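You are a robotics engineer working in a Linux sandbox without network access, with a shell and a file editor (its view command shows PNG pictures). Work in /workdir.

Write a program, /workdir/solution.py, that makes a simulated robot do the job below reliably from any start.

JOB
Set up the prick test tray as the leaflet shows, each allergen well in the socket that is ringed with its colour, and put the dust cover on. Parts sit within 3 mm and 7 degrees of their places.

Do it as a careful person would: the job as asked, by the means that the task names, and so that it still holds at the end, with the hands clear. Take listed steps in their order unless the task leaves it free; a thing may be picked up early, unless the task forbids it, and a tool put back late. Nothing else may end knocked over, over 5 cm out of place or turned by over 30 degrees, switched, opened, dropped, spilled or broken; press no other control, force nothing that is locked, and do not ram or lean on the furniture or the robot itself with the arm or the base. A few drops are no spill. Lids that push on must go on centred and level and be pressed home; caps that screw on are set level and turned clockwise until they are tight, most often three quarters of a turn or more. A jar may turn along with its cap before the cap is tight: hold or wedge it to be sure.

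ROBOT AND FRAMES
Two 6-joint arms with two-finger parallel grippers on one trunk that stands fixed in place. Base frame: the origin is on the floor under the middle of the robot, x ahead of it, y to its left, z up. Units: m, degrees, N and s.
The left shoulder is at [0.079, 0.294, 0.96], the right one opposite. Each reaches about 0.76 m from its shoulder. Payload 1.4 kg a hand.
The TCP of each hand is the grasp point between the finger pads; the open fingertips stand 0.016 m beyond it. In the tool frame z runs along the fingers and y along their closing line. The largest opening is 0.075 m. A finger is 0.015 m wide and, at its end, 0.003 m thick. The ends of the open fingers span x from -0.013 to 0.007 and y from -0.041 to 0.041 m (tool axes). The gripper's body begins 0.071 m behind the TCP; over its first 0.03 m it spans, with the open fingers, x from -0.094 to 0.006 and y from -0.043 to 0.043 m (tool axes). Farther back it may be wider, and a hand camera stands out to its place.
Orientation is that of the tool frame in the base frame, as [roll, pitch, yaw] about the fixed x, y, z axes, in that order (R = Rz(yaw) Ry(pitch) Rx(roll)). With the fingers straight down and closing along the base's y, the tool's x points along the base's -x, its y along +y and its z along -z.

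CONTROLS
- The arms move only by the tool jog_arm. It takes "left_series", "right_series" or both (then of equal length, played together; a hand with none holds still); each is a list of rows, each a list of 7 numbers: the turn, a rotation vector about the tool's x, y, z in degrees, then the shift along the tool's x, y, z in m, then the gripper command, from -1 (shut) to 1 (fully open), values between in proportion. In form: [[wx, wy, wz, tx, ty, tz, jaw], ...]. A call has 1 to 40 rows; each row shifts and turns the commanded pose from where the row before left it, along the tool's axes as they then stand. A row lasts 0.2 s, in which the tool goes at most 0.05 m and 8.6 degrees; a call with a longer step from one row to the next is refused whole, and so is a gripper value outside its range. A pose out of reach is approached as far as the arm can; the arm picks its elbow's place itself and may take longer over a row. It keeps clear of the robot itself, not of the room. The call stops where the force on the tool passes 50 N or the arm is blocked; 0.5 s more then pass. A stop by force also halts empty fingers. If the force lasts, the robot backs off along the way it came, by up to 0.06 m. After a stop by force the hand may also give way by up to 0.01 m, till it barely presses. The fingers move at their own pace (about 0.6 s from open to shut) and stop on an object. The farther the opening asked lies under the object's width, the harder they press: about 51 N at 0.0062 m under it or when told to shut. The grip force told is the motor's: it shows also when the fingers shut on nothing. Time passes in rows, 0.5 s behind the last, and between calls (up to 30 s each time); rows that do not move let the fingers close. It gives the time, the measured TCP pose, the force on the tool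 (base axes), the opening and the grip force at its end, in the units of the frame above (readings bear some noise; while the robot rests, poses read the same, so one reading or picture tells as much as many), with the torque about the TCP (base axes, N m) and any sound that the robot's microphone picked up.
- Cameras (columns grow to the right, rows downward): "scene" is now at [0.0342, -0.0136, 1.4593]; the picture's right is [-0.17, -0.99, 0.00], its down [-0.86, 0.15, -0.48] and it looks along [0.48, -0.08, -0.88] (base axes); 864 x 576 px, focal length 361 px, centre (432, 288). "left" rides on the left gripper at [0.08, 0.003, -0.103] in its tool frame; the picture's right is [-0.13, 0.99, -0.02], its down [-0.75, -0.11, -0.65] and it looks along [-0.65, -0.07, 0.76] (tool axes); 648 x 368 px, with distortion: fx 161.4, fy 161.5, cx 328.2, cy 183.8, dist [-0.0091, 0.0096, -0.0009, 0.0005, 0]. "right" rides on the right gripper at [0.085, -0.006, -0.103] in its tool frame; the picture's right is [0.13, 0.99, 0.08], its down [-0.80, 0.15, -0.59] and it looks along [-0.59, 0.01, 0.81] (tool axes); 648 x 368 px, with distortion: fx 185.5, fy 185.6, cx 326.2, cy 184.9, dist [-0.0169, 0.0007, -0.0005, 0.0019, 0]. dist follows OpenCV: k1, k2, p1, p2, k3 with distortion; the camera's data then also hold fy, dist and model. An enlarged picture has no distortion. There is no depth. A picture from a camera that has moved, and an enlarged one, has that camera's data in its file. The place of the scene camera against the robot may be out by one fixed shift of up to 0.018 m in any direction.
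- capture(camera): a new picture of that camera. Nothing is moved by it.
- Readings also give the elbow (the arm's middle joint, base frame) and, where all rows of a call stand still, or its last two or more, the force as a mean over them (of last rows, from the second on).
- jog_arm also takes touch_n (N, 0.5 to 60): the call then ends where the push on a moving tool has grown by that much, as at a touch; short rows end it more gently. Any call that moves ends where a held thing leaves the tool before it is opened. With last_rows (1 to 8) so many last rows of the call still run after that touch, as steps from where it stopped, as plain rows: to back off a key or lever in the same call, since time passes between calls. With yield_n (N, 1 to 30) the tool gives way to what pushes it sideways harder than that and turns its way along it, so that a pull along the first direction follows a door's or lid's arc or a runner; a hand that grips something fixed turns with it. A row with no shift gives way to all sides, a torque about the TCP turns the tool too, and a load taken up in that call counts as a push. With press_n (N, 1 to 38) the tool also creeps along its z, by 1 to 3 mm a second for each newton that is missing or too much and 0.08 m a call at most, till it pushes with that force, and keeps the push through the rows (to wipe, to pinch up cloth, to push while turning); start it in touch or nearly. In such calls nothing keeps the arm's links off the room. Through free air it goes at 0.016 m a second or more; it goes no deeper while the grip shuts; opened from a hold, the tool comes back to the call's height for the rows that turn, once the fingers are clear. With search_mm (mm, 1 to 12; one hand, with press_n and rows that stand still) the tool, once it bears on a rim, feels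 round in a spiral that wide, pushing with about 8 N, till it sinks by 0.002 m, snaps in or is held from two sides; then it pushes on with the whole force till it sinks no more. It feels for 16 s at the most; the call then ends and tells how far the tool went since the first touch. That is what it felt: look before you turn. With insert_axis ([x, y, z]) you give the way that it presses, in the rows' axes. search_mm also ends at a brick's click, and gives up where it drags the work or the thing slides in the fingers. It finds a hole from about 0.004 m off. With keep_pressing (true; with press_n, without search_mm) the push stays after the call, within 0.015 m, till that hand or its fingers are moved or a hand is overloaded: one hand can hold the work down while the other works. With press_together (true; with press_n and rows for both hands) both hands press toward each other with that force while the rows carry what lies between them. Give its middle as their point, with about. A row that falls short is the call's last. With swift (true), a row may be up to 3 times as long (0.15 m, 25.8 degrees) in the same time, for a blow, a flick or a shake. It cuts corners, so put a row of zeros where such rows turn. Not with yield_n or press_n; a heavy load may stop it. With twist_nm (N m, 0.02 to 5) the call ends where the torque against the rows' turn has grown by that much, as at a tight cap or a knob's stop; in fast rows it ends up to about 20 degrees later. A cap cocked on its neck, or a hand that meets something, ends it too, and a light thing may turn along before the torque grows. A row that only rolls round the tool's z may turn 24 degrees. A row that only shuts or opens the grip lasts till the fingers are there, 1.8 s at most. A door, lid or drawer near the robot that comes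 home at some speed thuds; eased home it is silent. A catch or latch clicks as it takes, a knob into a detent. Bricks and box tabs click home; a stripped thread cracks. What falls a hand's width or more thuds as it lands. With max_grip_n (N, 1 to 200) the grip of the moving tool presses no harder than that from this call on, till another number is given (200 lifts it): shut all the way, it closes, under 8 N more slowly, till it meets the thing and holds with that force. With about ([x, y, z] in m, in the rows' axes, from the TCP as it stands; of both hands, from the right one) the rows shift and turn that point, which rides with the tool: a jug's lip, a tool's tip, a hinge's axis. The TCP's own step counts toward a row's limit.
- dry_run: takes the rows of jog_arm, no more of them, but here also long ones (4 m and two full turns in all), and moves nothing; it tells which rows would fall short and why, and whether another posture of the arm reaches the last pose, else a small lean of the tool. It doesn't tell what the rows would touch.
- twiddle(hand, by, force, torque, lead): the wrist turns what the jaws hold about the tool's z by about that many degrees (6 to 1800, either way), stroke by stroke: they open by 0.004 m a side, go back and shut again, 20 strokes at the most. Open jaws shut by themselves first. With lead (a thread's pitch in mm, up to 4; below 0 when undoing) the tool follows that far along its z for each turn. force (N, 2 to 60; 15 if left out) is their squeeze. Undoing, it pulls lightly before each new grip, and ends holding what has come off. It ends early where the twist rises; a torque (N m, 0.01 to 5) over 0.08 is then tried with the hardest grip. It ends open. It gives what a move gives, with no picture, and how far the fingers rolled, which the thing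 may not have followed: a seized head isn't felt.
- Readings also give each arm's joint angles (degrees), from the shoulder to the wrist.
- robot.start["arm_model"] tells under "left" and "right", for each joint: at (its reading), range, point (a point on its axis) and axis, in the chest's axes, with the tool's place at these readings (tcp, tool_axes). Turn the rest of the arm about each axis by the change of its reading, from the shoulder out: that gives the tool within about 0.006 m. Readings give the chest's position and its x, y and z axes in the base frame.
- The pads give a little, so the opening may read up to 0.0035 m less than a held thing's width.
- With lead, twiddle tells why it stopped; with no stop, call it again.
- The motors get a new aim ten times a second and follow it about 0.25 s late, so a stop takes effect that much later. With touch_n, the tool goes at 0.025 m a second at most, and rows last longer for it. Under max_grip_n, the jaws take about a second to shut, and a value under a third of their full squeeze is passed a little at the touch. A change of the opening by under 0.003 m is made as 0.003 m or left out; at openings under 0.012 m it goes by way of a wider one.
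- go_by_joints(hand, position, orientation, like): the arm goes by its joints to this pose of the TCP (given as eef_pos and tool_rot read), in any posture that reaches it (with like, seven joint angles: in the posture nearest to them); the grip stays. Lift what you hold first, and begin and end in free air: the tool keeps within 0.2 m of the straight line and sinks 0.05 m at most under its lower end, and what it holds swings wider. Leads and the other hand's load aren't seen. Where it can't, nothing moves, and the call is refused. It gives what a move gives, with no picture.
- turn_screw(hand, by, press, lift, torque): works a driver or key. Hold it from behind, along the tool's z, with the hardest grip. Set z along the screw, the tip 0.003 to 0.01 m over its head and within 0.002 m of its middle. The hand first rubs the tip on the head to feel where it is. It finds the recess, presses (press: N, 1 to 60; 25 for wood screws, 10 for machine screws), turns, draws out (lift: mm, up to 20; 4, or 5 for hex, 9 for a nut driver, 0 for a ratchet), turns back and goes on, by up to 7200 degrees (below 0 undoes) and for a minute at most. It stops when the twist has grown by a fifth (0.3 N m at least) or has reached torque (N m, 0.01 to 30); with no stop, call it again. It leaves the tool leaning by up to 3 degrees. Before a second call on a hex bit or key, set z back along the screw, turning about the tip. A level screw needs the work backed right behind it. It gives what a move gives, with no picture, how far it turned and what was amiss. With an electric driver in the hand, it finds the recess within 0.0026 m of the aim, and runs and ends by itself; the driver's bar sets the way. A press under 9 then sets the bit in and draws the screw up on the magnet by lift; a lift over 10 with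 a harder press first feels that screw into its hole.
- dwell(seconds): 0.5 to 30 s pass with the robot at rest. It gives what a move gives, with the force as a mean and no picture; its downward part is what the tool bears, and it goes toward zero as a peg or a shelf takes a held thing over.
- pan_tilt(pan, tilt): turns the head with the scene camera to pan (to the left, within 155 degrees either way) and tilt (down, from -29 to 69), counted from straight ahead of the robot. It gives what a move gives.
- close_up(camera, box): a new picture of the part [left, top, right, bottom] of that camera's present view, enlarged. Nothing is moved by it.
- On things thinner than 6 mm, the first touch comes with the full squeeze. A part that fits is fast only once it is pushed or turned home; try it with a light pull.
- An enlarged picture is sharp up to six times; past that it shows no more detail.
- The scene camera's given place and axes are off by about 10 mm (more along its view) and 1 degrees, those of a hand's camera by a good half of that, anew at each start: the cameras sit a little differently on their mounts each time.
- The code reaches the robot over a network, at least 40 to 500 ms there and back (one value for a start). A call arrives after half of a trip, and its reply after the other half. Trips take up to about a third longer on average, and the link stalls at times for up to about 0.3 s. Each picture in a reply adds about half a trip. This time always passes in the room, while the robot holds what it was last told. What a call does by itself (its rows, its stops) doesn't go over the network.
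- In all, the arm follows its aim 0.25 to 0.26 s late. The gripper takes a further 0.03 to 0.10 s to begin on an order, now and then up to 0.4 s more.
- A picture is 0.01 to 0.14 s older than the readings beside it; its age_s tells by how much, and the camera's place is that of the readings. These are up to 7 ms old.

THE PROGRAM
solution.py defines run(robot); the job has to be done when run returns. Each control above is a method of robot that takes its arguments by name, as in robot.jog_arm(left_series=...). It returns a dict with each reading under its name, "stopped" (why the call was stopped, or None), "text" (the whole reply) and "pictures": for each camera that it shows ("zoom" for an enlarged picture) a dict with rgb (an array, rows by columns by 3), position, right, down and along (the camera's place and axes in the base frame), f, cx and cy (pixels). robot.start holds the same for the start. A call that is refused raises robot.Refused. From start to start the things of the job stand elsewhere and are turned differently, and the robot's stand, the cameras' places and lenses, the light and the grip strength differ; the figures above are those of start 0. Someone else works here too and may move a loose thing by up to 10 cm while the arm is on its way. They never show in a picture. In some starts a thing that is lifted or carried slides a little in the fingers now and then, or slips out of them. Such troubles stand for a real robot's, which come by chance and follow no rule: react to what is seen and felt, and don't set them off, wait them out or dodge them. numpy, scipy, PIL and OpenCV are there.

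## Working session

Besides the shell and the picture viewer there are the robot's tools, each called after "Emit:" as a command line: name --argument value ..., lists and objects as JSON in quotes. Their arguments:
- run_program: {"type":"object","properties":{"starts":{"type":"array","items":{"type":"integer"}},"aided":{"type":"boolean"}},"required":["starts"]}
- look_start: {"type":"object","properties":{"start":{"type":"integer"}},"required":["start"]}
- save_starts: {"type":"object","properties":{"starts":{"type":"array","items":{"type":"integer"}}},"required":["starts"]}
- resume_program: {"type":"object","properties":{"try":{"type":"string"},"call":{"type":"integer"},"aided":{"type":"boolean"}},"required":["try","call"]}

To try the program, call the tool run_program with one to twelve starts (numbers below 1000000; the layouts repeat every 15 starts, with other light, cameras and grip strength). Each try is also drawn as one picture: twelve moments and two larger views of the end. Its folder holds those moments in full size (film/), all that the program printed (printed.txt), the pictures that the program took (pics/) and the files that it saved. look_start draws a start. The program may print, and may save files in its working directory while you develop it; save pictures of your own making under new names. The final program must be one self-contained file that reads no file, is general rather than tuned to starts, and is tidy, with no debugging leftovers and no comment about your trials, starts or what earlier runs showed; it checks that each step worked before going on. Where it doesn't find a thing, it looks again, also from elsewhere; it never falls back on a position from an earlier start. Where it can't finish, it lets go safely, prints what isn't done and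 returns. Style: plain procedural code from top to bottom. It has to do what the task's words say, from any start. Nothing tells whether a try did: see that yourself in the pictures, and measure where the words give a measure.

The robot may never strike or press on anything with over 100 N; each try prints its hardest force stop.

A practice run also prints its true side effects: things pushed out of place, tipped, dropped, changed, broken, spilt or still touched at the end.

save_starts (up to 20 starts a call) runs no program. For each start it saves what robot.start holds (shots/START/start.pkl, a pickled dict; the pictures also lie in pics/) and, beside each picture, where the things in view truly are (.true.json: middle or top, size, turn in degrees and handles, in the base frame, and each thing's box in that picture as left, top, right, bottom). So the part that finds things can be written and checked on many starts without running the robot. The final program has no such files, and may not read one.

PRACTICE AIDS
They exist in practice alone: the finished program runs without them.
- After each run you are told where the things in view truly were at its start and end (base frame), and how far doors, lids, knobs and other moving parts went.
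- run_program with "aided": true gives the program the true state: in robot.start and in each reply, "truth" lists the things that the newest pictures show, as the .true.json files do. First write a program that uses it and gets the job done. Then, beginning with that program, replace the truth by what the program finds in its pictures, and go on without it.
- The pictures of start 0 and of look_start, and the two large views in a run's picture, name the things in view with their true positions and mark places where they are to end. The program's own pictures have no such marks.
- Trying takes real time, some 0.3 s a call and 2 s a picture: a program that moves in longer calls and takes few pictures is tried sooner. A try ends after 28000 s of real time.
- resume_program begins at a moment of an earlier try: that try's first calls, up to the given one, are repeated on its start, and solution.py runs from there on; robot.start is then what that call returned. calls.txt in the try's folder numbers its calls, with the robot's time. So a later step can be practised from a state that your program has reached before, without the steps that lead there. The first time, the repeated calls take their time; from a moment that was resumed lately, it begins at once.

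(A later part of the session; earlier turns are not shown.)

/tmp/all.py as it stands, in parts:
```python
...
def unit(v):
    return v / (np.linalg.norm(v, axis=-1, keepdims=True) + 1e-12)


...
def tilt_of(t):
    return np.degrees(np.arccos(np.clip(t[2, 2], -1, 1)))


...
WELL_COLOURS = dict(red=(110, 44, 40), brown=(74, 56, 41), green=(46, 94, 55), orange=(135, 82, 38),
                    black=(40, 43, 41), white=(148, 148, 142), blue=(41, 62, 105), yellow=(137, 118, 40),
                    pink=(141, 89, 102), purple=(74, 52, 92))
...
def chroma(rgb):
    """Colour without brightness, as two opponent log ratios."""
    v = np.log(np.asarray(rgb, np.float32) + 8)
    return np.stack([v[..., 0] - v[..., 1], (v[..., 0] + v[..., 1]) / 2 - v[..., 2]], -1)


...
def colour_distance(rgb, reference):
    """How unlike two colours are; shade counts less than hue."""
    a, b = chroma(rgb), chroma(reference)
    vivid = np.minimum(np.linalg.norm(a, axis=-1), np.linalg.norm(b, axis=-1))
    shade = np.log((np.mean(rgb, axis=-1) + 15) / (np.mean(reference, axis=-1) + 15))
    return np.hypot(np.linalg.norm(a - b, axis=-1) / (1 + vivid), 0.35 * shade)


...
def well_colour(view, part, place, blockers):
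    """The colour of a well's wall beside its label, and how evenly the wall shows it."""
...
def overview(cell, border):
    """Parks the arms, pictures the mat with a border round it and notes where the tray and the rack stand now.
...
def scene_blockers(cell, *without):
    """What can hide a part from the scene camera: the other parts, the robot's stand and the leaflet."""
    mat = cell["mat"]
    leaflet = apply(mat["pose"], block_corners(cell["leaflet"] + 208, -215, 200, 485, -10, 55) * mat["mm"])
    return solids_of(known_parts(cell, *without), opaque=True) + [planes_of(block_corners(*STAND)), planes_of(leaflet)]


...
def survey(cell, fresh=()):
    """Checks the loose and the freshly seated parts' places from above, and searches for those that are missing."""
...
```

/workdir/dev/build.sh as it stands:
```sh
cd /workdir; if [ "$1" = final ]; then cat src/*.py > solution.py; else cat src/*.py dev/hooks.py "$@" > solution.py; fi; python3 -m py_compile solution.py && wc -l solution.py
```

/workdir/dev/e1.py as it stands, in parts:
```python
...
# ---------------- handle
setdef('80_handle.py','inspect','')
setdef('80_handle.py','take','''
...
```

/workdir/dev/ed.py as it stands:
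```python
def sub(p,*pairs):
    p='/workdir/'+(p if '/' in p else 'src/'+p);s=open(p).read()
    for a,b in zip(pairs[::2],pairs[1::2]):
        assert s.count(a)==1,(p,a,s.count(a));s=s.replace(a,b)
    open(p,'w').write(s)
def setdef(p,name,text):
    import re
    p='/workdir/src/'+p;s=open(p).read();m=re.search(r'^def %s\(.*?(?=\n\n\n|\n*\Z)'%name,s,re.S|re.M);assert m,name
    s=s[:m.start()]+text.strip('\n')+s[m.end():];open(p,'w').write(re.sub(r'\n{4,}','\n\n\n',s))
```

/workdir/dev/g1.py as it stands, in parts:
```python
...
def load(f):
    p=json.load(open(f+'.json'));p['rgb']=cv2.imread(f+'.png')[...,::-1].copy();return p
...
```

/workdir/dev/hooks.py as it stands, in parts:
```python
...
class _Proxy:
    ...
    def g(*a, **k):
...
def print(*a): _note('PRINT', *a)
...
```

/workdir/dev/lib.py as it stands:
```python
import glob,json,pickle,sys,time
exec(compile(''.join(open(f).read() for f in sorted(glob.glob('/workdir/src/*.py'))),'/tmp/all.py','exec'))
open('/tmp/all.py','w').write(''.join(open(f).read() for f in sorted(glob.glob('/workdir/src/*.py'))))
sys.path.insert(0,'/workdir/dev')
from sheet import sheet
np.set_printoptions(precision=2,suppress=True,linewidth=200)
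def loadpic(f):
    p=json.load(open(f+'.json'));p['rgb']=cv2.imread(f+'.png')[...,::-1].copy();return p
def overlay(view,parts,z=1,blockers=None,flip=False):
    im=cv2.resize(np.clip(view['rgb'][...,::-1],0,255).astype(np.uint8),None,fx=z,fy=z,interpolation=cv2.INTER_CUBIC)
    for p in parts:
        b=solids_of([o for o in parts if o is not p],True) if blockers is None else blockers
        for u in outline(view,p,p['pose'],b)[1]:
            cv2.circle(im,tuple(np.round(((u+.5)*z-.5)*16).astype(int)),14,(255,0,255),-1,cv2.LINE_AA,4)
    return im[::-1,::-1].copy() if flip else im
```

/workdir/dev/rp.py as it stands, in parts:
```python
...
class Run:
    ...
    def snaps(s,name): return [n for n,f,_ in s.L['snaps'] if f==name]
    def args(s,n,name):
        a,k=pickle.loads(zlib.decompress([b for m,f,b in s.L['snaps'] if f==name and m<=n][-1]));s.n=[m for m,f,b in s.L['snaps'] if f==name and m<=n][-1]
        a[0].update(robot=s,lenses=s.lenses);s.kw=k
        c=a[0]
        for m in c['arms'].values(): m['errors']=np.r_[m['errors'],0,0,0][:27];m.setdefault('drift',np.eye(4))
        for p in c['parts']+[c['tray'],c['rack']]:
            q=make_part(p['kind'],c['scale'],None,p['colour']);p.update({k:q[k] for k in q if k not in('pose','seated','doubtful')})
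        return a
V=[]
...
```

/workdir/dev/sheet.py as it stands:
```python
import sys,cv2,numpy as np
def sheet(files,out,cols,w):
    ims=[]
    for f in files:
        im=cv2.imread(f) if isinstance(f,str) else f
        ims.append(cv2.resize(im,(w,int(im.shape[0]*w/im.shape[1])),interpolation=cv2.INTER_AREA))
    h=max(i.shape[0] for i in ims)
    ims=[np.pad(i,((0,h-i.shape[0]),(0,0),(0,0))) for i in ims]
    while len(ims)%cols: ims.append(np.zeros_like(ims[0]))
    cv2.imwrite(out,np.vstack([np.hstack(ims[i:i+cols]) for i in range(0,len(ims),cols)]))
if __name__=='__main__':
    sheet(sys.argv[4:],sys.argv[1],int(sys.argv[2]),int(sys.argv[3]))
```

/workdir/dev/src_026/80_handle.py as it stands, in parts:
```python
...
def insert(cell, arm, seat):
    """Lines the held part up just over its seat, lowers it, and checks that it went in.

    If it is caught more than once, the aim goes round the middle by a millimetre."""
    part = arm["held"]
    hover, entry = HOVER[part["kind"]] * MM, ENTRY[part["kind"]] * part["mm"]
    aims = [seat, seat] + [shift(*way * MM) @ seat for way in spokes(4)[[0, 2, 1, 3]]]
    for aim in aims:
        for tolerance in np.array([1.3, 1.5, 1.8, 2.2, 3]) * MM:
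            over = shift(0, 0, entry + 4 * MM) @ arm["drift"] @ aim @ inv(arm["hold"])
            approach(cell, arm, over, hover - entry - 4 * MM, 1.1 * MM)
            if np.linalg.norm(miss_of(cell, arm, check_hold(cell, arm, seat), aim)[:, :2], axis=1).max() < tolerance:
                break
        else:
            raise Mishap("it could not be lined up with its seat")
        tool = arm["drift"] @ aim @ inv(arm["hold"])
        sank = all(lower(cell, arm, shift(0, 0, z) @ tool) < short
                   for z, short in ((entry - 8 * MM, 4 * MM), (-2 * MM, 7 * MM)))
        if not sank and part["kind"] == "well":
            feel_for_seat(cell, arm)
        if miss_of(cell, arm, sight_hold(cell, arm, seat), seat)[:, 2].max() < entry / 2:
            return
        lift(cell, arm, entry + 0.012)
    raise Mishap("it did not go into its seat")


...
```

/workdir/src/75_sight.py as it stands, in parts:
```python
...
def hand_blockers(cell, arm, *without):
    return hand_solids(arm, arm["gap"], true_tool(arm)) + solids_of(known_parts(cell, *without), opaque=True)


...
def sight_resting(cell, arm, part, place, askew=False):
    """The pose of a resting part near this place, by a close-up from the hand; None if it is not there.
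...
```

```bash
cd /workdir/dev; python3 - <<'E'
from ed import *
sub('80_handle.py','''    If it is caught more than once, the aim goes round the middle by a millimetre."""''','''    If it is caught more than once, a well feels for its socket, and the aim goes round the middle by a millimetre."""''',
'''    for aim in aims:
        for tolerance''','''    for retry, aim in enumerate(aims):
        for tolerance''','''        if not sank and part["kind"] == "well":''','''        if not sank and retry and part["kind"] == "well":''')
E
diff -r src_026 ../src; cat ../src/50_survey.py
```

```text
diff -r src_026/75_sight.py ../src/75_sight.py
105c105
<     return near if np.median(np.ptp(shades, axis=0)) > 0.3 else far
---
>     return near if np.median(np.ptp(shades, axis=0)) > 0.18 else far
diff -r src_026/80_handle.py ../src/80_handle.py
107c107
<     If it is caught more than once, the aim goes round the middle by a millimetre."""
---
>     If it is caught more than once, a well feels for its socket, and the aim goes round the middle by a millimetre."""
111c111
<     for aim in aims:
---
>     for retry, aim in enumerate(aims):
122c122
<         if not sank and part["kind"] == "well":
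---
>         if not sank and retry and part["kind"] == "well":


# ---------------------------------------------------------------- finding things with the scene camera

WORK_AREA = np.array([(0.13, -0.55), (0.78, 0.6)])
BENCH_GUESS = 0.77
LYING, END_OVER_END = spin(90, (0, 1, 0)), spin(180, (1, 0, 0))
# The ways in which a thing can rest: its tilt, its height over the floor, the turn after which it looks alike.
RESTS = dict(well=[(np.eye(4), 19, 1), (LYING, 10, 180)], plate=[(np.eye(4), 17.9, 180)],
             applicator=[(np.eye(4), 0, 180), (spin(90, (1, 0, 0)), 4.8, 360)], cover=[(np.eye(4), 0, 180)])
# How to search for it: at which level over the mat, in which steps of yaw, in tiles of which size and at which
# grain (in millimetres), how many finds to examine, and the slack of their fit.
SEARCH = dict(well=dict(level=19, yaw=15, tile=80, grain=0.9, count=70, slack=[0.2, 0.2, 10, 5, 5, 0.2]),
              plate=dict(level=18, yaw=3, tile=300, grain=2.2, count=3, slack=[3, 3, 5, 10, 10, 5]),
              applicator=dict(level=26, yaw=12, tile=160, grain=1.2, count=12, slack=[0.3, 0.3, 10, 5, 5, 0.5]),
              cover=dict(level=0, yaw=4, tile=110, grain=2.5, count=4, slack=[0.1, 0.1, 5, 10, 10, 0.1]))


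def enlarged(cell, camera, eye, pts):
    """A close-up of the points, from a camera that is believed to have the pose eye."""
    lens = cell["lenses"][camera]
    size = np.array(lens["rgb"].shape[1::-1])
    local = apply(inv(eye), pts)
    flat = local[:, :2] / np.maximum(local[:, 2:], 0.02)
    flat *= 1 + lens.get("dist", [0])[0] * np.minimum((flat * flat).sum(1, keepdims=True), 3)
    uv = np.clip(flat * lens["f"] + (lens["cx"], lens["cy"]), 0, size)
    half = size / 2 * np.clip((np.ptp(uv, axis=0) / size).max(), 1 / 6, 1)
    middle = np.clip((uv.min(0) + uv.max(0)) / 2, half, size - half)
    box = [int(v) for v in np.round(np.r_[middle - half, middle + half])]
    return cell["robot"].close_up(camera=camera, box=box)["pictures"]["zoom"]


def from_above(views, area, height, grain):
    """The views of one camera joined into the picture that it would take looking straight down."""
    place = views[0]["eye"][:3, 3]
    size = tuple(int(v) for v in (area[1] - area[0])[::-1] / grain)
    out = dict(eye=pose([(0, -1, 0), (-1, 0, 0), (0, 0, -1)], place), f=(place[2] - height) / grain,
               centre=(area[1] - place[:2])[::-1] / grain)
    square = np.c_[area.mean(0) + spokes(4)[:, :2] * 0.1, np.full(4, height)]
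    total = np.full((*size[::-1], 4), 1e-3, np.float32)
    for view in views:
        warp = cv2.getPerspectiveTransform(*(project(v, square).astype(np.float32) for v in (view, out)))
        fade = np.outer(*(np.bartlett(n) for n in view["rgb"].shape[:2])).astype(np.float32)[..., None] ** 2 * 1e4
        total += cv2.warpPerspective(np.dstack([view["rgb"] * fade, fade]), warp, size)
    return dict(out, rgb=total[..., :3] / total[..., 3:])


def ring_points(radius, count=12):
    return np.array([spokes(count) * radius + (x, y, 0) for x, y in SOCKETS])


def spot_tray(view):
    """Looks for two rows of five coloured rings on a grey block. Gives a score, the size and the pose."""
    grain = 2 * MM
    flat = from_above([view], WORK_AREA, BENCH_GUESS, grain)
    tint = chroma(flat["rgb"])
    vivid = np.minimum(np.linalg.norm(tint - cv2.GaussianBlur(tint, (0, 0), 15 * MM / grain), axis=2), 0.5)
    grid = np.dstack(np.meshgrid(*[np.arange(56, -57, -1) * grain / MM] * 2, indexing="ij"))
    found = []
    for yaw, size in itertools.product(range(-45, 46, 3), np.arange(0.84, 1.1, 0.04)):
        x, y = np.moveaxis(np.abs(grid @ spin(yaw)[:2, :2]) / size, -1, 0)
        block = (x < 46) & (y < 90)
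        ring = np.exp(-((np.hypot(x - 20, (y + 18) % 36 - 18) - 13.5) / 2.5) ** 2)
        pattern = ((ring - ring[block].mean()) * block / ring[block].sum()).astype(np.float32)
        _, score, _, corner = cv2.minMaxLoc(cv2.matchTemplate(vivid, pattern, cv2.TM_CCORR))
        found.append((score, size, shift(*on_level(flat, np.add(corner, 56), BENCH_GUESS)) @ spin(yaw)))
    return max(found, key=lambda item: item[0])


def white_balance(view, tray, place):
    """The gains that make the top of the tray a neutral light grey."""
    spots = np.array([(x, y, 0) for x in (-42, 0, 42) for y in (-54, -18, 18, 54)]) * tray["mm"]
    return 190 / np.maximum(np.median(sample(view["rgb"], project(view, apply(place, spots))), axis=0), 20)


def colour_distance(rgb, reference):
    """How unlike two colours are; shade counts less than hue."""
    a, b = chroma(rgb), chroma(reference)
    vivid = np.minimum(np.linalg.norm(a, axis=-1), np.linalg.norm(b, axis=-1))
    shade = np.log((np.mean(rgb, axis=-1) + 15) / (np.mean(reference, axis=-1) + 15))
    return np.hypot(np.linalg.norm(a - b, axis=-1) / (1 + vivid), 0.35 * shade)


def ring_colours(view, tray):
    """The name of each socket's colour, with the colour as seen, in the order of the sockets."""
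    seen = np.median(sample(view["rgb"], project(view, apply(tray["pose"], ring_points(14.2) * tray["mm"]))), axis=1)
    unlike = colour_distance(seen[:, None], 1.3 * np.array(list(WELL_COLOURS.values()))[None])
    return {list(WELL_COLOURS)[k]: rgb for k, rgb in zip(linear_sum_assignment(unlike ** 2)[1], seen)}


def floor_under(cell, point):
    """The height of the bench at this place, or of the mat or the large part that lies there."""
    tops = [cell["mat"]["pose"][2, 3] - MAT_THICKNESS]
    for part in [cell["mat"]] + [p for p in known_parts(cell) if p["kind"] in ("tray", "rack", "plate", "cover")]:
        local, corner = apply(inv(part["pose"]), point), part["corners"][0].max(0)
        if (np.abs(local[:2]) < corner[:2]).all():
            tops.append(apply(part["pose"], np.r_[local[:2], corner[2]])[2])
    return max(tops)


def at_height(view, place, height):
    """The pose moved along its line of sight to this height."""
    return pose(place[:3, :3], on_level(view, project(view, place[:3, 3]), height))


def at_rest(cell, view, part, place):
    rise = RESTS[part["kind"]][int(tilt_of(place) > 45)][1] * part["mm"]
    return at_height(view, place, floor_under(cell, place[:3, 3]) + rise)


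def scan(cell, view, part, area, blockers):
    """The likeliest distinct places of the part in an area of the picture from above, a few poses for each."""
    search, eye = SEARCH[part["kind"]], view["eye"][:3, 3]
    tile, level = search["tile"] * MM, cell["mat"]["pose"][2, 3] + search["level"] * MM
    turns = [spin(yaw) @ tilt for tilt, _, span in RESTS[part["kind"]] for yaw in range(0, span, search["yaw"])]
    xs, ys = (np.linspace(low, high, 2 * int((high - low) / tile) + 3)[1::2] for low, high in area.T)
    guesses = [shift(x, y, level) @ t for x in xs for y in ys for t in turns]
    groups = []
    for place in slide(view, part, guesses, [], 0.55 * tile, search["grain"] * MM, 5)[:40 * search["count"]]:
        near = [group for group in groups if np.linalg.norm((group[0] - place)[:2, 3]) < 17 * MM]
        if near:
            near[0].append(place)
        elif len(groups) < search["count"]:
            if not hidden(eye, at_rest(cell, view, part, place)[None, :3, 3] + 12 * MM * UP, blockers, 0)[0]:
                groups.append([place])
    return [group[:3] for group in groups]


def well_colour(view, part, place, blockers):
    """The colour of a well's wall beside its label, and how evenly the wall shows it."""
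    wall = np.vstack([spokes(16) * 9.5 + UP * z for z in (-14, -10, 9, 12, 15, 17.5)]) * part["mm"]
    eye = apply(inv(place), view["eye"][:3, 3])
    facing = (unit(wall * (1, 1, 0)) @ unit(eye * (1, 1, 0)) > 0.5) | (wall[:, 2] > 17 * part["mm"]) & (eye[2] > 0)
    pts = apply(place, wall[facing])
    pts = pts[~hidden(view["eye"][:3, 3], pts, blockers, 0)]
    if len(pts) < 6:
        return np.array(GREY, float), 0.0
    seen = sample(view["rgb"], project(view, pts))
    colour = np.median(seen, axis=0)
    return colour, float((colour_distance(seen, colour) < 0.22).mean())


def teal_only(cell, view, part):
    """The view with everything turned grey, but for what has the applicators' colour and is no other applicator."""
    red, green, blue = np.moveaxis(np.log(view["rgb"] + 8), -1, 0)
    share = np.minimum(np.interp(np.minimum(green, blue) - red, (0.33, 0.45), (0, 1)),
                       np.interp(green - blue, (-0.2, -0.11, 0.18, 0.28), (0, 1, 1, 0))).astype(np.float32)
    for other in [p for p in known_parts(cell, part) if p["kind"] == "applicator"]:
        for corners in other["corners"]:
            grown = apply(other["pose"], corners + 2 * MM * np.sign(corners - corners.mean(0)))
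            cv2.fillConvexPoly(share, cv2.convexHull(project(view, grown).astype(np.int32)), 0)
    return dict(view, rgb=150 + (view["rgb"] - 150) * share[..., None])


def candidates(cell, view, kind, area):
    """Where in the area an unknown thing of this shape rests: the pose, score and colour of each find."""
    part, search, blockers, found = make_part(kind, cell["scale"], None), SEARCH[kind], scene_blockers(cell), []
    view = teal_only(cell, view, part) if kind == "applicator" else view
    for group in scan(cell, view, part, area, blockers):
        if kind == "well":
            group += [pose(pos=group[0][:3, 3])] + [place @ END_OVER_END for place in group if tilt_of(place) > 45]
        fits = [judged(view, part, at_rest(cell, view, part, place), blockers, search["slack"],
                       2.5 * search["grain"] * MM) for place in group]
        found.append(max(fits, key=lambda fit: fit[1]))
    return [fit for fit in found if not is_another(cell, view, part, fit[0])]


def is_another(cell, view, part, place):
    """Whether the view shows another known part of this kind at that place."""
    others = [p["pose"] for p in known_parts(cell, part) if p["kind"] == part["kind"]]
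    return any(np.linalg.norm((at_height(view, place, t[2, 3]) - t)[:3, 3]) < 7 * MM for t in others)


def judged(view, part, place, blockers, slack, reach=2.5 * MM):
    place, score = refine([view], part, place, blockers, slack, reach=reach)
    colour, even = well_colour(view, part, place, blockers) if part["kind"] == "well" else (None, 1)
    return place, score * (0.5 + even / 2), colour


def likeness(cell, part, fit):
    """How well a find passes for this very part. The more light falls on a well, the more it looks like its ring."""
    _, score, colour = fit
    if colour is None:
        return score
    shades = np.linspace(WELL_COLOURS[part["colour"]], cell["tray"]["colour"][part["colour"]], 5)
    return score + 0.1 - colour_distance(colour, shades).min()


def known_parts(cell, *without):
    return [p for p in [cell["tray"], cell["rack"], *cell["obstacles"], *cell["parts"]]
            if p["pose"] is not None and all(p is not other for other in without)]


def area_round(pts, border):
    return np.array([pts[:, :2].min(0) - border, pts[:, :2].max(0) + border])


def mosaic(cell, camera, eye, balance, area, tile):
    """Close-ups of the area, joined into one picture from above."""
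    height, counts = cell["mat"]["pose"][2, 3], np.ceil((area[1] - area[0]) / tile).astype(int)
    half = (area[1] - area[0]) / counts / 2
    tiles = [block_corners(*area[0] + half * (2 * np.array(k) + 1), *half, height, height + 0.04)
             for k in np.ndindex(*counts)]
    views = [make_view(enlarged(cell, camera, eye, corners), eye, balance) for corners in tiles]
    return from_above(views, area + [(-0.01, -0.02), (0.04, 0.02)], height, 0.6 * MM)


def assembly(cell):
    """The tray and what sits in it, as one shape."""
    tray = cell["tray"]
    edges, solids = [tray["edges"]], list(tray["solids"])
    for part in [p for p in cell["parts"] if p["seated"] and p["kind"] != "cover"]:
        local, rows = inv(tray["pose"]) @ part["pose"], part["edges"].copy()
        rows[:, :12] = (rows[:, :12].reshape(-1, 3) @ local[:3, :3].T).reshape(-1, 12)
        rows[:, :3] += local[:3, 3]
        edges.append(rows)
        solids += [placed(planes, local) for planes in part["solids"]]
    return dict(tray, edges=np.vstack(edges), solids=solids)


def move_of(view, shape, least):
    """How a large thing has been pushed over the mat, by a view from above; not at all if too little of it shows."""
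    guesses = [shape["pose"] @ spin(yaw) for yaw in range(-30, 31, 2)]
    place, score = locate([view], shape, guesses, [], 0.1, [0.01, 0.01, 3, 5, 5, 0.01], grain=1.5 * MM)
    return place @ inv(shape["pose"]) if score > least else np.eye(4)


def overview(cell, border):
    """Parks the arms, pictures the mat with a border round it and notes where the tray and the rack stand now.

    Gives the view and its area."""
    for arm in cell["arms"].values():
        park(cell, arm)
    area = area_round(corners_of(cell["mat"]), border)
    area[0, 0] = max(area[0, 0], WORK_AREA[0, 0])
    view = cell["last_view"] = mosaic(cell, "scene", cell["eye"], cell["balance"], area, (0.32, 0.31))
    cell.setdefault("first_view", view)
    cell["rack"]["pose"] = move_of(view, cell["rack"], 0.4) @ cell["rack"]["pose"]
    move = move_of(view, assembly(cell), 0.3)
    for part in [cell["tray"]] + [p for p in cell["parts"] if p["seated"]]:
        part.update(pose=move @ part["pose"], doubtful=False)
    return view, area


def leaflet_foot(view, mat):
    """How far behind the mat's middle the leaflet rises from the bench: the first long edge beyond the mat."""
    back, left = np.meshgrid(np.arange(178, 225, 0.5), np.arange(-150, 180, 5), indexing="ij")
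    bench = np.dstack([back * mat["mm"], left * mat["mm"], np.full_like(back, -MAT_THICKNESS)])
    light = np.log(sample(view["rgb"], project(view, apply(mat["pose"], bench))).sum(2) + 1)
    steps = np.abs(np.median(light[2:] - light[:-2], axis=1))
    return back[1 + np.argmax(np.r_[steps, 1] > 0.025), 0]


def scene_blockers(cell, *without):
    """What can hide a part from the scene camera: the other parts, the robot's stand and the leaflet."""
    mat = cell["mat"]
    leaflet = apply(mat["pose"], block_corners(cell["leaflet"] + 208, -215, 200, 485, -10, 55) * mat["mm"])
    return solids_of(known_parts(cell, *without), opaque=True) + [planes_of(block_corners(*STAND)), planes_of(leaflet)]


def novelty(cell, part, place):
    """How much of the part at this pose lies where the scene looks different now than it did at first."""
    pts, views = apply(place, 0.8 * surface_points(part)), (cell["first_view"], cell["last_view"])
    then, now = (sample(view["rgb"], project(view, pts)) for view in views)
    covered = np.all([inside(view, project(view, pts)) for view in views], axis=0)
    return (covered & (np.abs(np.log((now + 15) / (then + 15))).max(1) > 0.12)).mean()


def promise(cell, part, fit):
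    """How likely a find is the missing part: it should look like it, and have come there since the job began."""
    return likeness(cell, part, fit) + 0.4 * novelty(cell, part, fit[0])


def survey(cell, fresh=()):
    """Checks the loose and the freshly seated parts' places from above, and searches for those that are missing."""
    view, area = overview(cell, 0.08)
    mat = cell["mat"]
    place, score = locate([view], mat, [mat["pose"]], scene_blockers(cell), 0.008, [0.01, 0.01, 1, 5, 5, 0.01])
    mat["pose"] = place if score > 0.5 else mat["pose"]
    cell["leaflet"] = leaflet_foot(view, mat)
    for part in [p for p in cell["parts"] if p["pose"] is not None]:
        fit = judged(view, part, part["pose"], scene_blockers(cell, part), SEARCH[part["kind"]]["slack"])
        if likeness(cell, part, fit) < 0.35 and (not part["seated"] or any(part is p for p in fresh)):
            part.update(pose=part["pose"] if part["seated"] else None, seated=False, doubtful=True)
    for kind in ("plate", "cover", "applicator", "well"):
        wanted = [p for p in cell["parts"] if p["kind"] == kind and p["pose"] is None]
        if wanted:
            finds = candidates(cell, view, kind, area)
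            worth = np.array([[promise(cell, part, find) for find in finds] for part in wanted])
            for i, k in zip(*linear_sum_assignment(-worth)):
                if worth[i, k] > 0.3:
                    wanted[i]["pose"] = finds[k][0]
                    wanted[i]["doubtful"] |= bool(tilt_of(finds[k][0]) > 20 or worth[i, k] < 0.5)
```

```bash
cd /workdir/dev; cat > s7.py <<'E'
# s7.py PREFIX : smallest swap margin of the colour assignment in the first survey
from rp import *
_l=lib.linear_sum_assignment
def lsa(c):
    i,k=_l(c)
    if len(c)==10:
        w=-c[:,k];d=np.diag(w);m=d[:,None]+d[None]-w-w.T+9*np.eye(10);a,b=np.unravel_index(m.argmin(),m.shape);N=list(WELL_COLOURS)
        rest=np.delete(-c,k,1).max(1);j=(d-rest).argmin()
        print(name,'swap %s/%s %.2f'%(N[a],N[b],m.min()),'| vs stray %s %.2f'%(N[j],(d-rest)[j]),'| least %.2f'%d.min(),flush=True)
    return i,k
lib.linear_sum_assignment=lsa
for d in sorted(glob.glob('/workdir/runs/%s_start*'%sys.argv[1])):
    name=os.path.basename(d);R=Run(name);a=R.args(R.snaps('survey')[0],'survey');lib.survey(*a)
E
(timeout 570 python3 s7.py 025 > /tmp/1.txt 2>&1 & timeout 570 python3 s7.py 026 > /tmp/2.txt 2>&1; wait); cat /tmp/1.txt /tmp/2.txt | cut -c1-150
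```

```text
025_start65 swap orange/yellow 0.15 | vs stray black 0.32 | least 0.56
025_start78 swap orange/yellow 0.24 | vs stray white 0.31 | least 0.73
025_start80 swap orange/yellow 0.09 | vs stray white 0.31 | least 0.60
025_start82 swap orange/yellow 0.24 | vs stray white 0.34 | least 0.65
025_start85 swap yellow/orange 0.18 | vs stray white 0.32 | least 0.52
025_start87 swap orange/yellow 0.26 | vs stray black 0.34 | least 0.72
025_start88 swap orange/yellow 0.31 | vs stray white 0.35 | least 0.64
025_start89 swap orange/yellow 0.33 | vs stray white 0.33 | least 0.72
025_start91 swap brown/orange 0.27 | vs stray brown 0.28 | least 0.47
025_start94 swap orange/yellow 0.30 | vs stray white 0.23 | least 0.75
026_start100 swap orange/yellow 0.28 | vs stray white 0.19 | least 0.48
026_start101 swap orange/yellow 0.28 | vs stray white 0.32 | least 0.75
026_start105 swap orange/yellow 0.27 | vs stray white 0.22 | least 0.69
026_start106 swap brown/orange 0.21 | vs stray brown 0.25 | least 0.45
026_start107 swap orange/yellow 0.27 | vs stray white 0.37 | least 0.71
026_start109 swap orange/yellow 0.26 | vs stray white 0.28 | least 0.75
026_start110 swap orange/yellow 0.19 | vs stray black 0.33 | least 0.63
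026_start111 swap orange/yellow 0.30 | vs stray white 0.31 | least 0.69
026_start114 swap orange/yellow 0.26 | vs stray white 0.31 | least 0.73
026_start115 swap orange/yellow 0.27 | vs stray white 0.27 | least 0.75
```

```bash
cd /workdir/dev; grep -n "balance" ../src/30_vision.py ../src/60_calibrate.py; sed -n '/^def make_view/,/^def project/p' ../src/30_vision.py; sed -n '/^def hand_view/,/^$/p' ../src/*.py; cat > o3.py <<'E'
# colours of wells as the hand cameras see them at the take
from rp import *
res=[]
for d in sorted(sum([glob.glob('/workdir/runs/%s_start*'%p) for p in sys.argv[2:]],[])):
    try: R=Run(os.path.basename(d))
    except Exception as e: continue
    for n in R.snaps('sight_resting'):
        a=R.args(n,'sight_resting')
        if a[2]['kind']!='well' or R.kw.get('askew'): continue
        V.clear();cell,arm,part=a[:3]
        try: f=lib.sight_resting(*a)
        except Exception as e: continue
        if f is None: continue
        c,e=well_colour(V[0],part,f,hand_blockers(cell,arm,part))
        res.append((os.path.basename(d),n+1,part['colour'],c,e,tilt_of(f),cell['tray']['colour'],arm['balance']))
pickle.dump(res,open('/tmp/h%s.pkl'%sys.argv[1],'wb'));print(len(res))
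E
(timeout 570 python3 o3.py 1 026 021 & timeout 570 python3 o3.py 2 025 024; wait)
```

```text
../src/30_vision.py:10:def make_view(pic, eye, balance=1.0):
../src/30_vision.py:11:    """A white-balanced picture together with the pose from which it is believed to be taken."""
../src/30_vision.py:12:    rgb = cv2.GaussianBlur(pic["rgb"].astype(np.float32), (0, 0), 0.8) * np.float32(balance)
../src/60_calibrate.py:12:    return make_view(enlarged(cell, arm["side"], eye, around), eye, arm["balance"])
../src/60_calibrate.py:61:        arm["balance"] = arm["balance"] * white_balance(view, tray, place)
../src/60_calibrate.py:109:            tray["pose"], cell["balance"] = place, white_balance(make_view(pic, eye), tray, place)
../src/60_calibrate.py:110:            colours = ring_colours(make_view(pic, eye, cell["balance"]), tray)
../src/60_calibrate.py:146:    tray, view = cell["tray"], make_view(pic, cell["eye"], cell["balance"])
def make_view(pic, eye, balance=1.0):
    """A white-balanced picture together with the pose from which it is believed to be taken."""
    rgb = cv2.GaussianBlur(pic["rgb"].astype(np.float32), (0, 0), 0.8) * np.float32(balance)
    return dict(rgb=rgb, eye=eye, f=pic["f"], centre=np.array([pic["cx"], pic["cy"]]) - 0.5)


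def project(view, pts):
def hand_view(cell, arm, pts, border):
    """A close-up from the hand's camera of the points and a border round them."""
    eye = true_tool(arm) @ arm["eye"]
    around = np.vstack([pts + way * border for way in spokes(8) @ eye[:3, :3].T])
    return make_view(enlarged(cell, arm["side"], eye, around), eye, arm["balance"])

220
230
```

```bash
cd /workdir/dev; cat > q.py <<'E'
from lib import *
np.set_printoptions(suppress=True,precision=2,linewidth=200)
res=pickle.load(open('/tmp/h1.pkl','rb'))+pickle.load(open('/tmp/h2.pkl','rb'));N=list(WELL_COLOURS)
rows=[]
for run,n,name,c,e,t,rings,bal in res:
    d=np.array([colour_distance(c,np.linspace(WELL_COLOURS[k],rings[k],5)).min() for k in N]);i=N.index(name)
    o=d.copy();o[i]=9;rows.append((o.min()-d[i],run,n,name,N[o.argmin()],d[i],c.round(),round(e,2),round(t)))
rows.sort(key=lambda r:r[0])
for r in rows[:16]: print('%.2f'%r[0],r[1],r[2],r[3],r[4],'%.2f'%r[5],*r[6:])
for k in N:
    v=[r[5] for r in rows if r[3]==k];m=[r[0] for r in rows if r[3]==k];print(k,len(v),'own',np.percentile(v,[50,90,100]),'margin',np.percentile(m,[0,10,50]))
E
python3 q.py; sed -n 95,125p ../src/60_calibrate.py; sed -n 140,175p ../src/60_calibrate.py
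```

```text
-0.15 021_start18 60 red brown 0.26 [90. 54. 48.] 0.63 0
-0.10 025_start78 68 red brown 0.24 [79. 46. 40.] 0.78 0
0.01 026_start105 199 white black 0.13 [ 99. 102.  94.] 1.0 1
0.01 025_start85 119 orange yellow 0.30 [171.  90.  20.] 0.8 89
0.02 024_start60 270 white black 0.12 [101. 105. 102.] 1.0 1
0.03 024_start71 140 orange brown 0.17 [81. 49. 27.] 0.85 0
0.03 024_start71 244 white black 0.14 [ 97. 101.  92.] 1.0 0
0.04 025_start65 252 white black 0.11 [106. 106.  99.] 1.0 1
0.05 024_start70 184 orange yellow 0.16 [205. 106.  31.] 0.9 89
0.05 021_start45 208 white black 0.11 [108. 109. 100.] 1.0 1
0.05 026_start114 140 orange brown 0.14 [105.  64.  38.] 0.85 1
0.06 026_start110 298 yellow orange 0.11 [102.  87.  34.] 0.9 10
0.07 024_start61 245 white black 0.11 [107. 106.  99.] 1.0 0
0.07 025_start80 187 orange yellow 0.17 [158.  84.  28.] 0.81 91
0.07 026_start110 312 yellow orange 0.12 [113.  99.  41.] 0.76 0
0.07 021_start36 259 white black 0.11 [103. 106.  99.] 1.0 0
red 40 own [0.1  0.18 0.26] margin [-0.15  0.12  0.21]
brown 50 own [0.09 0.13 0.17] margin [0.1  0.2  0.28]
green 49 own [0.09 0.14 0.18] margin [0.28 0.36 0.46]
orange 50 own [0.1  0.17 0.3 ] margin [0.01 0.07 0.11]
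black 47 own [0.08 0.12 0.14] margin [0.31 0.34 0.37]
white 46 own [0.07 0.11 0.14] margin [0.01 0.06 0.15]
blue 38 own [0.1  0.14 0.27] margin [0.1  0.35 0.41]
yellow 39 own [0.1  0.14 0.15] margin [0.06 0.09 0.12]
pink 44 own [0.06 0.1  0.12] margin [0.09 0.1  0.18]
purple 47 own [0.08 0.12 0.17] margin [0.12 0.27 0.32]


def find_tray(cell):
    robot = cell["robot"]
    for pan, tilt in ((0, 60), (20, 55), (-20, 55)):
        robot.pan_tilt(pan=pan, tilt=tilt)
        pic = robot.capture(camera="scene")["pictures"]["scene"]
        eye = camera_pose(pic)
        _, scale, place = spot_tray(make_view(pic, eye))
        tray = make_part("tray", scale, place)
        pic = enlarged(cell, "scene", eye, corners_of(tray))
        place, score = locate([make_view(pic, eye)], tray, [place @ spin(a) for a in (0, -2, 2)], [], 0.04,
                              [1, 1, 3, 20, 20, 30], grain=1.5 * MM)
        if score > 0.5:
            tray["pose"], cell["balance"] = place, white_balance(make_view(pic, eye), tray, place)
            colours = ring_colours(make_view(pic, eye, cell["balance"]), tray)
            ratio = (eye[2, 3] - BENCH_GUESS) / (eye[2, 3] - place[2, 3])
            middle, yaw = eye[:3, 3] + (place[:3, 3] - eye[:3, 3]) * ratio, heading(place[:, 0])
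            set_tray(cell, scale * ratio, shift(*middle) @ spin(yaw), colours)
            cell.update(eye=eye, first_guess=np.r_[middle, yaw, scale * ratio])
            return
    raise Mishap("the tray was not found")


def fingertip_shift(arm, pics):
    """How far the open fingertips lie from where the camera's data put them; None if the pictures don't tell.

    The pictures have different backgrounds, so what is dark in all of them is finger."""
    view = make_view(pics[0], arm["mount"])
    light = cv2.GaussianBlur(np.max([p["rgb"].max(2) / np.percentile(p["rgb"], 85) for p in pics], axis=0), (0, 0), 1)
    tips, ways = FINGERTIP * [(1, 1, 1), (1, -1, 1)], []
    ranges = np.linalg.lstsq(np.c_[ways[0], -ways[1]], tips[0] - tips[1], rcond=None)[0]
    return arm["mount"][:3, 3] + ranges @ ways / 2 - tips.mean(0)


def place_scene_camera(cell, pic):
    """Corrects the scene camera's pose by the tray, whose place the arms have measured."""
    tray, view = cell["tray"], make_view(pic, cell["eye"], cell["balance"])
    eye, (*middle, yaw, scale) = view["eye"][:3, 3], cell["first_guess"]
    guess = shift(*eye + (middle - eye) * cell["scale"] / scale) @ spin(yaw)
    place, _ = refine([view], tray, guess, [], [3, 3, 3, 20, 20, 20], reach=4 * MM)
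    cell["eye"] = tray["pose"] @ inv(place) @ view["eye"]


def calibrate(cell):
    """Measures the errors of both arms and all cameras by looking at the tray from many sides."""
    tray_pic = enlarged(cell, "scene", cell["eye"], corners_of(cell["tray"]))
    sightings = {side: [] for side in SIDES}
    for side, arm in cell["arms"].items():
        heights, pics, shifts = height_map(cell, [], 0.105), [], []
        for tool in viewpoints(cell, arm, heights, 9):
            travel(cell, arm, tool, heights)
            sighting = sight_tray(cell, arm, len(sightings[side]) < 3)
            if sighting:
                sightings[side].append(sighting)
                fit_errors(cell, sightings)
            if len(shifts) < 3 or np.linalg.norm(shifts[-1] - shifts[-3]) > 0.7 * MM:
                pics.append(enlarged(cell, side, arm["mount"], block_corners(0.007, 0, 0.012, 0.062, 0, 0.016)))
                found = fingertip_shift(arm, pics)
                shifts += [] if found is None else [found]
        if len(sightings[side]) < 5 or not shifts:
            raise Mishap(f"the {side} arm could not be measured")
        arm["eye"] = shift(*-shifts[-1]) @ arm["mount"]
        park(cell, arm)
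    place_scene_camera(cell, tray_pic)
```

```bash
cd /workdir/dev; cat > o4.py <<'E'
# colours of wells in the first survey
from rp import *
res=[]
for d in sorted(sum([glob.glob('/workdir/runs/%s_start*'%p) for p in sys.argv[2:]],[])):
    try:
        R=Run(os.path.basename(d));s=R.snaps('survey')[0]
        nxt=min((m,f) for m,f,_ in R.L['snaps'] if m>s+3);after=R.args(*nxt)[0]
        cell=R.args(s,'survey')[0];view,_=lib.overview(cell,.08)
    except Exception as e: print(d,repr(e));continue
    W=after['parts'][:10]
    if any(p['pose'] is None for p in W): print(d,'missing');continue
    res.append((os.path.basename(d),[p['colour'] for p in W],np.array([well_colour(view,p,p['pose'],scene_blockers(after,*W))[0] for p in W]),[round(tilt_of(p['pose'])) for p in W],cell['tray']['colour'],cell['balance']))
pickle.dump(res,open('/tmp/s%s.pkl'%sys.argv[1],'wb'));print(len(res))
E
(timeout 570 python3 o4.py 1 026 021 019 & timeout 570 python3 o4.py 2 025 024 023; wait)
cat > q.py <<'E'
from lib import *
import colorsys
np.set_printoptions(suppress=True,precision=2,linewidth=200)
S=pickle.load(open('/tmp/s1.pkl','rb'))+pickle.load(open('/tmp/s2.pkl','rb'));N=list(WELL_COLOURS)
H=pickle.load(open('/tmp/h1.pkl','rb'))+pickle.load(open('/tmp/h2.pkl','rb'))
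def hsv(c):
    h,s,v=colorsys.rgb_to_hsv(*np.array(c,float));return ((h*360+30)%360-30,s,v)
for i,k in enumerate(N):
    print(k,np.array(hsv(WELL_COLOURS[k])))
    for t,v in (('scene',[hsv(r[2][i]) for r in S]),('hand',[hsv(r[3]) for r in H if r[2]==k]),('ring',[hsv(r[4][k]) for r in S])):
        if k in('red','brown','orange','yellow','pink'): print('   ',t,np.percentile(v,[0,50,100],axis=0).T.round(2).tolist())
E
python3 q.py
```

```text
/workdir/runs/024_start65 IndexError('list index out of range')
25
26
red [  3.43   0.64 110.  ]
    scene [[-3.97, 5.62, 12.84], [0.49, 0.62, 0.73], [89.53, 103.93, 126.89]]
    hand [[-3.12, 5.18, 11.71], [0.46, 0.68, 0.81], [70.62, 91.97, 162.35]]
    ring [[-8.13, 1.3, 8.17], [0.61, 0.69, 0.8], [163.81, 173.9, 189.77]]
brown [27.27  0.45 74.  ]
    scene [[22.8, 30.03, 38.58], [0.32, 0.42, 0.67], [53.15, 71.05, 98.73]]
    hand [[20.83, 28.85, 37.71], [0.33, 0.46, 0.57], [40.15, 56.11, 91.81]]
    ring [[16.07, 22.45, 27.09], [0.42, 0.48, 0.56], [105.14, 109.83, 115.49]]
green [131.25   0.51  94.  ]
orange [ 27.22   0.72 135.  ]
    scene [[18.8, 25.44, 30.72], [0.59, 0.71, 0.87], [108.51, 134.37, 207.55]]
    hand [[20.96, 25.91, 30.37], [0.64, 0.76, 0.88], [80.72, 116.99, 205.19]]
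    ring [[18.32, 24.52, 28.64], [0.67, 0.75, 0.84], [198.84, 211.43, 226.97]]
black [140.     0.07  43.  ]
white [ 60.     0.04 148.  ]
blue [220.31   0.61 105.  ]
yellow [ 48.25   0.71 137.  ]
    scene [[42.48, 50.46, 55.49], [0.55, 0.7, 0.88], [118.94, 136.73, 156.48]]
    hand [[44.73, 50.68, 54.27], [0.64, 0.75, 0.83], [91.95, 117.28, 151.9]]
    ring [[43.06, 47.97, 51.91], [0.66, 0.73, 0.84], [212.74, 219.93, 229.62]]
pink [-15.     0.37 141.  ]
    scene [[-19.96, -11.75, -4.19], [0.3, 0.36, 0.41], [120.32, 135.6, 160.01]]
    hand [[-18.37, -12.37, -4.99], [0.32, 0.37, 0.42], [97.15, 124.23, 165.81]]
    ring [[-24.01, -16.56, -9.52], [0.34, 0.37, 0.43], [210.32, 219.89, 230.77]]
purple [273.     0.43  92.  ]
```

```bash
cd /workdir/dev; cat > q.py <<'E'
from lib import *
np.set_printoptions(suppress=True,precision=2,linewidth=200)
S=pickle.load(open('/tmp/s1.pkl','rb'))+pickle.load(open('/tmp/s2.pkl','rb'));N=list(WELL_COLOURS)
H=pickle.load(open('/tmp/h1.pkl','rb'))+pickle.load(open('/tmp/h2.pkl','rb'))
def cd(rgb,ref,w,u):
    a, b = chroma(rgb), chroma(ref)
    vivid = np.minimum(np.linalg.norm(a, axis=-1), np.linalg.norm(b, axis=-1))
    shade = np.log((np.mean(rgb, axis=-1) + 15) / (np.mean(ref, axis=-1) + 15))
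    hue=np.linalg.norm(unit(rgb-np.mean(rgb,-1,keepdims=True))-unit(ref-np.mean(ref,-1,keepdims=True)),axis=-1)
    return np.sqrt((np.linalg.norm(a - b, axis=-1) / (1 + u*vivid))**2+(.35*shade)**2+(w*np.minimum(vivid,1)*hue)**2)
for w,u in ((0,1),(.5,1),(.7,1),(.7,1.5),(1,1.5),(1,2)):
    D=lambda c,rings:np.array([cd(c,np.linspace(WELL_COLOURS[k],rings[k],5),w,u).min() for k in N])
    M=[];own=[];RM=[]
    for r in S:
        d=np.array([D(c,r[4]) for c in r[2]]);g=np.diag(d);M.append(d+d.T-g-g[:,None]+9*np.eye(10));own.append(g)
        d=cd(np.array(list(r[4].values()))[:,None],1.3*np.array(list(WELL_COLOURS.values()))[None],w,u);g=np.diag(d);RM.append((d+d.T-g-g[:,None]+9*np.eye(10)).min())
    M=np.min(M,0);o=np.dstack(np.unravel_index(np.argsort(M,None),M.shape))[0][:8:2]
    print(w,u,'swaps',['%s/%s %.2f'%(N[a],N[b],M[a,b]) for a,b in o],'rings %.2f'%min(RM));print('   own scene',np.median(own,0),np.max(own,0))
    hm=[]
    for r in H:
        d=D(r[3],r[6]);i=N.index(r[2]);hm.append((np.delete(d,i).min()-d[i],d[i]))
    hm=np.array(hm);print('   hand margin',np.sort(hm[:,0])[:6],'own',np.percentile(hm[:,1],[50,90,99,100]))
E
python3 q.py
```

```text
0 1 swaps ['orange/yellow 0.09', 'orange/brown 0.18', 'red/brown 0.26', 'red/orange 0.31'] rings 0.15
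   own scene [0.07 0.06 0.07 0.08 0.05 0.04 0.06 0.07 0.04 0.07] [0.19 0.16 0.18 0.24 0.08 0.09 0.24 0.24 0.09 0.13]
   hand margin [-0.15 -0.1   0.01  0.01  0.02  0.03] own [0.08 0.14 0.23 0.3 ]
0.5 1 swaps ['brown/orange 0.17', 'orange/yellow 0.20', 'red/brown 0.32', 'red/orange 0.38'] rings 0.27
   own scene [0.08 0.07 0.08 0.08 0.05 0.04 0.07 0.07 0.05 0.07] [0.19 0.17 0.19 0.24 0.08 0.09 0.24 0.24 0.1  0.13]
   hand margin [-0.14 -0.09  0.01  0.02  0.03  0.03] own [0.09 0.14 0.23 0.3 ]
0.7 1 swaps ['orange/brown 0.17', 'orange/yellow 0.28', 'brown/red 0.37', 'pink/brown 0.42'] rings 0.37
   own scene [0.09 0.07 0.08 0.08 0.05 0.04 0.09 0.07 0.05 0.07] [0.19 0.17 0.19 0.24 0.08 0.09 0.24 0.24 0.1  0.13]
   hand margin [-0.14 -0.08  0.01  0.02  0.03  0.03] own [0.09 0.14 0.23 0.3 ]
0.7 1.5 swaps ['brown/orange 0.14', 'orange/yellow 0.29', 'red/brown 0.33', 'red/orange 0.40'] rings 0.37
   own scene [0.07 0.06 0.07 0.07 0.05 0.04 0.07 0.07 0.04 0.07] [0.16 0.15 0.17 0.2  0.08 0.09 0.21 0.2  0.09 0.12]
   hand margin [-0.11 -0.05  0.01  0.02  0.02  0.03] own [0.08 0.14 0.2  0.24]
1 1.5 swaps ['brown/orange 0.14', 'brown/red 0.40', 'white/black 0.44', 'red/pink 0.44'] rings 0.40
   own scene [0.08 0.07 0.08 0.07 0.05 0.05 0.08 0.08 0.05 0.08] [0.18 0.16 0.18 0.2  0.08 0.09 0.21 0.21 0.1  0.13]
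   hand margin [-0.1  -0.03  0.01  0.01  0.02  0.03] own [0.09 0.14 0.2  0.24]
1 2 swaps ['brown/orange 0.12', 'brown/red 0.37', 'red/pink 0.41', 'yellow/brown 0.43'] rings 0.34
   own scene [0.07 0.06 0.08 0.07 0.05 0.04 0.08 0.07 0.05 0.07] [0.17 0.15 0.16 0.17 0.08 0.09 0.19 0.18 0.1  0.12]
   hand margin [-0.07 -0.02  0.01  0.01  0.01  0.03] own [0.08 0.14 0.18 0.21]
```

```bash
cd /workdir/dev; python3 - <<'E'
from ed import *
setdef('50_survey.py','colour_distance','''def colour_distance(rgb, reference):
    """How unlike two colours are, by their chroma, by their shade and, as far as they are vivid, by their hue."""
    pair = np.array(np.broadcast_arrays(rgb, reference))
    tints, greys = chroma(pair), pair.mean(-1, keepdims=True)
    vivid = np.linalg.norm(tints, axis=-1, keepdims=True).min(0)
    a, b = np.concatenate([tints / (1 + vivid), 0.35 * np.log(greys + 15),
                           0.7 * np.minimum(vivid, 1) * unit(pair - greys)], axis=-1)
    return np.linalg.norm(a - b, axis=-1)
''')
E
(timeout 570 python3 s7.py 025 > /tmp/1.txt 2>&1 & timeout 570 python3 s7.py 026 > /tmp/2.txt 2>&1; wait); cat /tmp/1.txt /tmp/2.txt | cut -c1-150
```

```text
025_start65 swap orange/yellow 0.39 | vs stray black 0.32 | least 0.55
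025_start78 swap black/white 0.50 | vs stray white 0.31 | least 0.72
025_start80 swap orange/yellow 0.28 | vs stray white 0.31 | least 0.60
025_start82 swap red/brown 0.43 | vs stray white 0.35 | least 0.65
025_start85 swap orange/yellow 0.43 | vs stray white 0.32 | least 0.52
025_start87 swap black/white 0.48 | vs stray black 0.34 | least 0.72
025_start88 swap brown/orange 0.35 | vs stray white 0.35 | least 0.63
025_start89 swap brown/orange 0.45 | vs stray white 0.33 | least 0.71
025_start91 swap brown/orange 0.27 | vs stray white 0.31 | least 0.46
025_start94 swap orange/yellow 0.55 | vs stray white 0.23 | least 0.73
026_start100 swap white/black 0.51 | vs stray white 0.19 | least 0.48
026_start101 swap white/black 0.52 | vs stray white 0.33 | least 0.75
026_start105 swap brown/pink 0.42 | vs stray white 0.22 | least 0.69
026_start106 swap orange/brown 0.20 | vs stray brown 0.28 | least 0.45
026_start107 swap orange/yellow 0.56 | vs stray white 0.37 | least 0.69
026_start109 swap red/orange 0.48 | vs stray white 0.28 | least 0.74
026_start110 swap orange/yellow 0.39 | vs stray black 0.33 | least 0.63
026_start111 swap brown/pink 0.54 | vs stray white 0.31 | least 0.69
026_start114 swap brown/orange 0.44 | vs stray white 0.31 | least 0.73
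026_start115 swap black/white 0.53 | vs stray white 0.27 | least 0.75
```

```bash
cd /workdir/dev; sh build.sh; python3 mock.py 023_start3 | tail -2 | cut -c1-150; awk 'length>120' ../src/*.py
```

```text
1906 solution.py
['plate: the tray is not where it was', 'cover: the tray is not where it was', 'The tray is set up and covered.'] calls 423 real 65 cpu 68 MB 278
 56 == red left 0/-10>84/-10 w18 c0.3 0.12 t=105 | 73 == brown left -23/30>-96/30 w18 c0.3 0.11 t=0 | 90 == green right 48/30>72/30 w18 c0.3 0.12 t=0 
```

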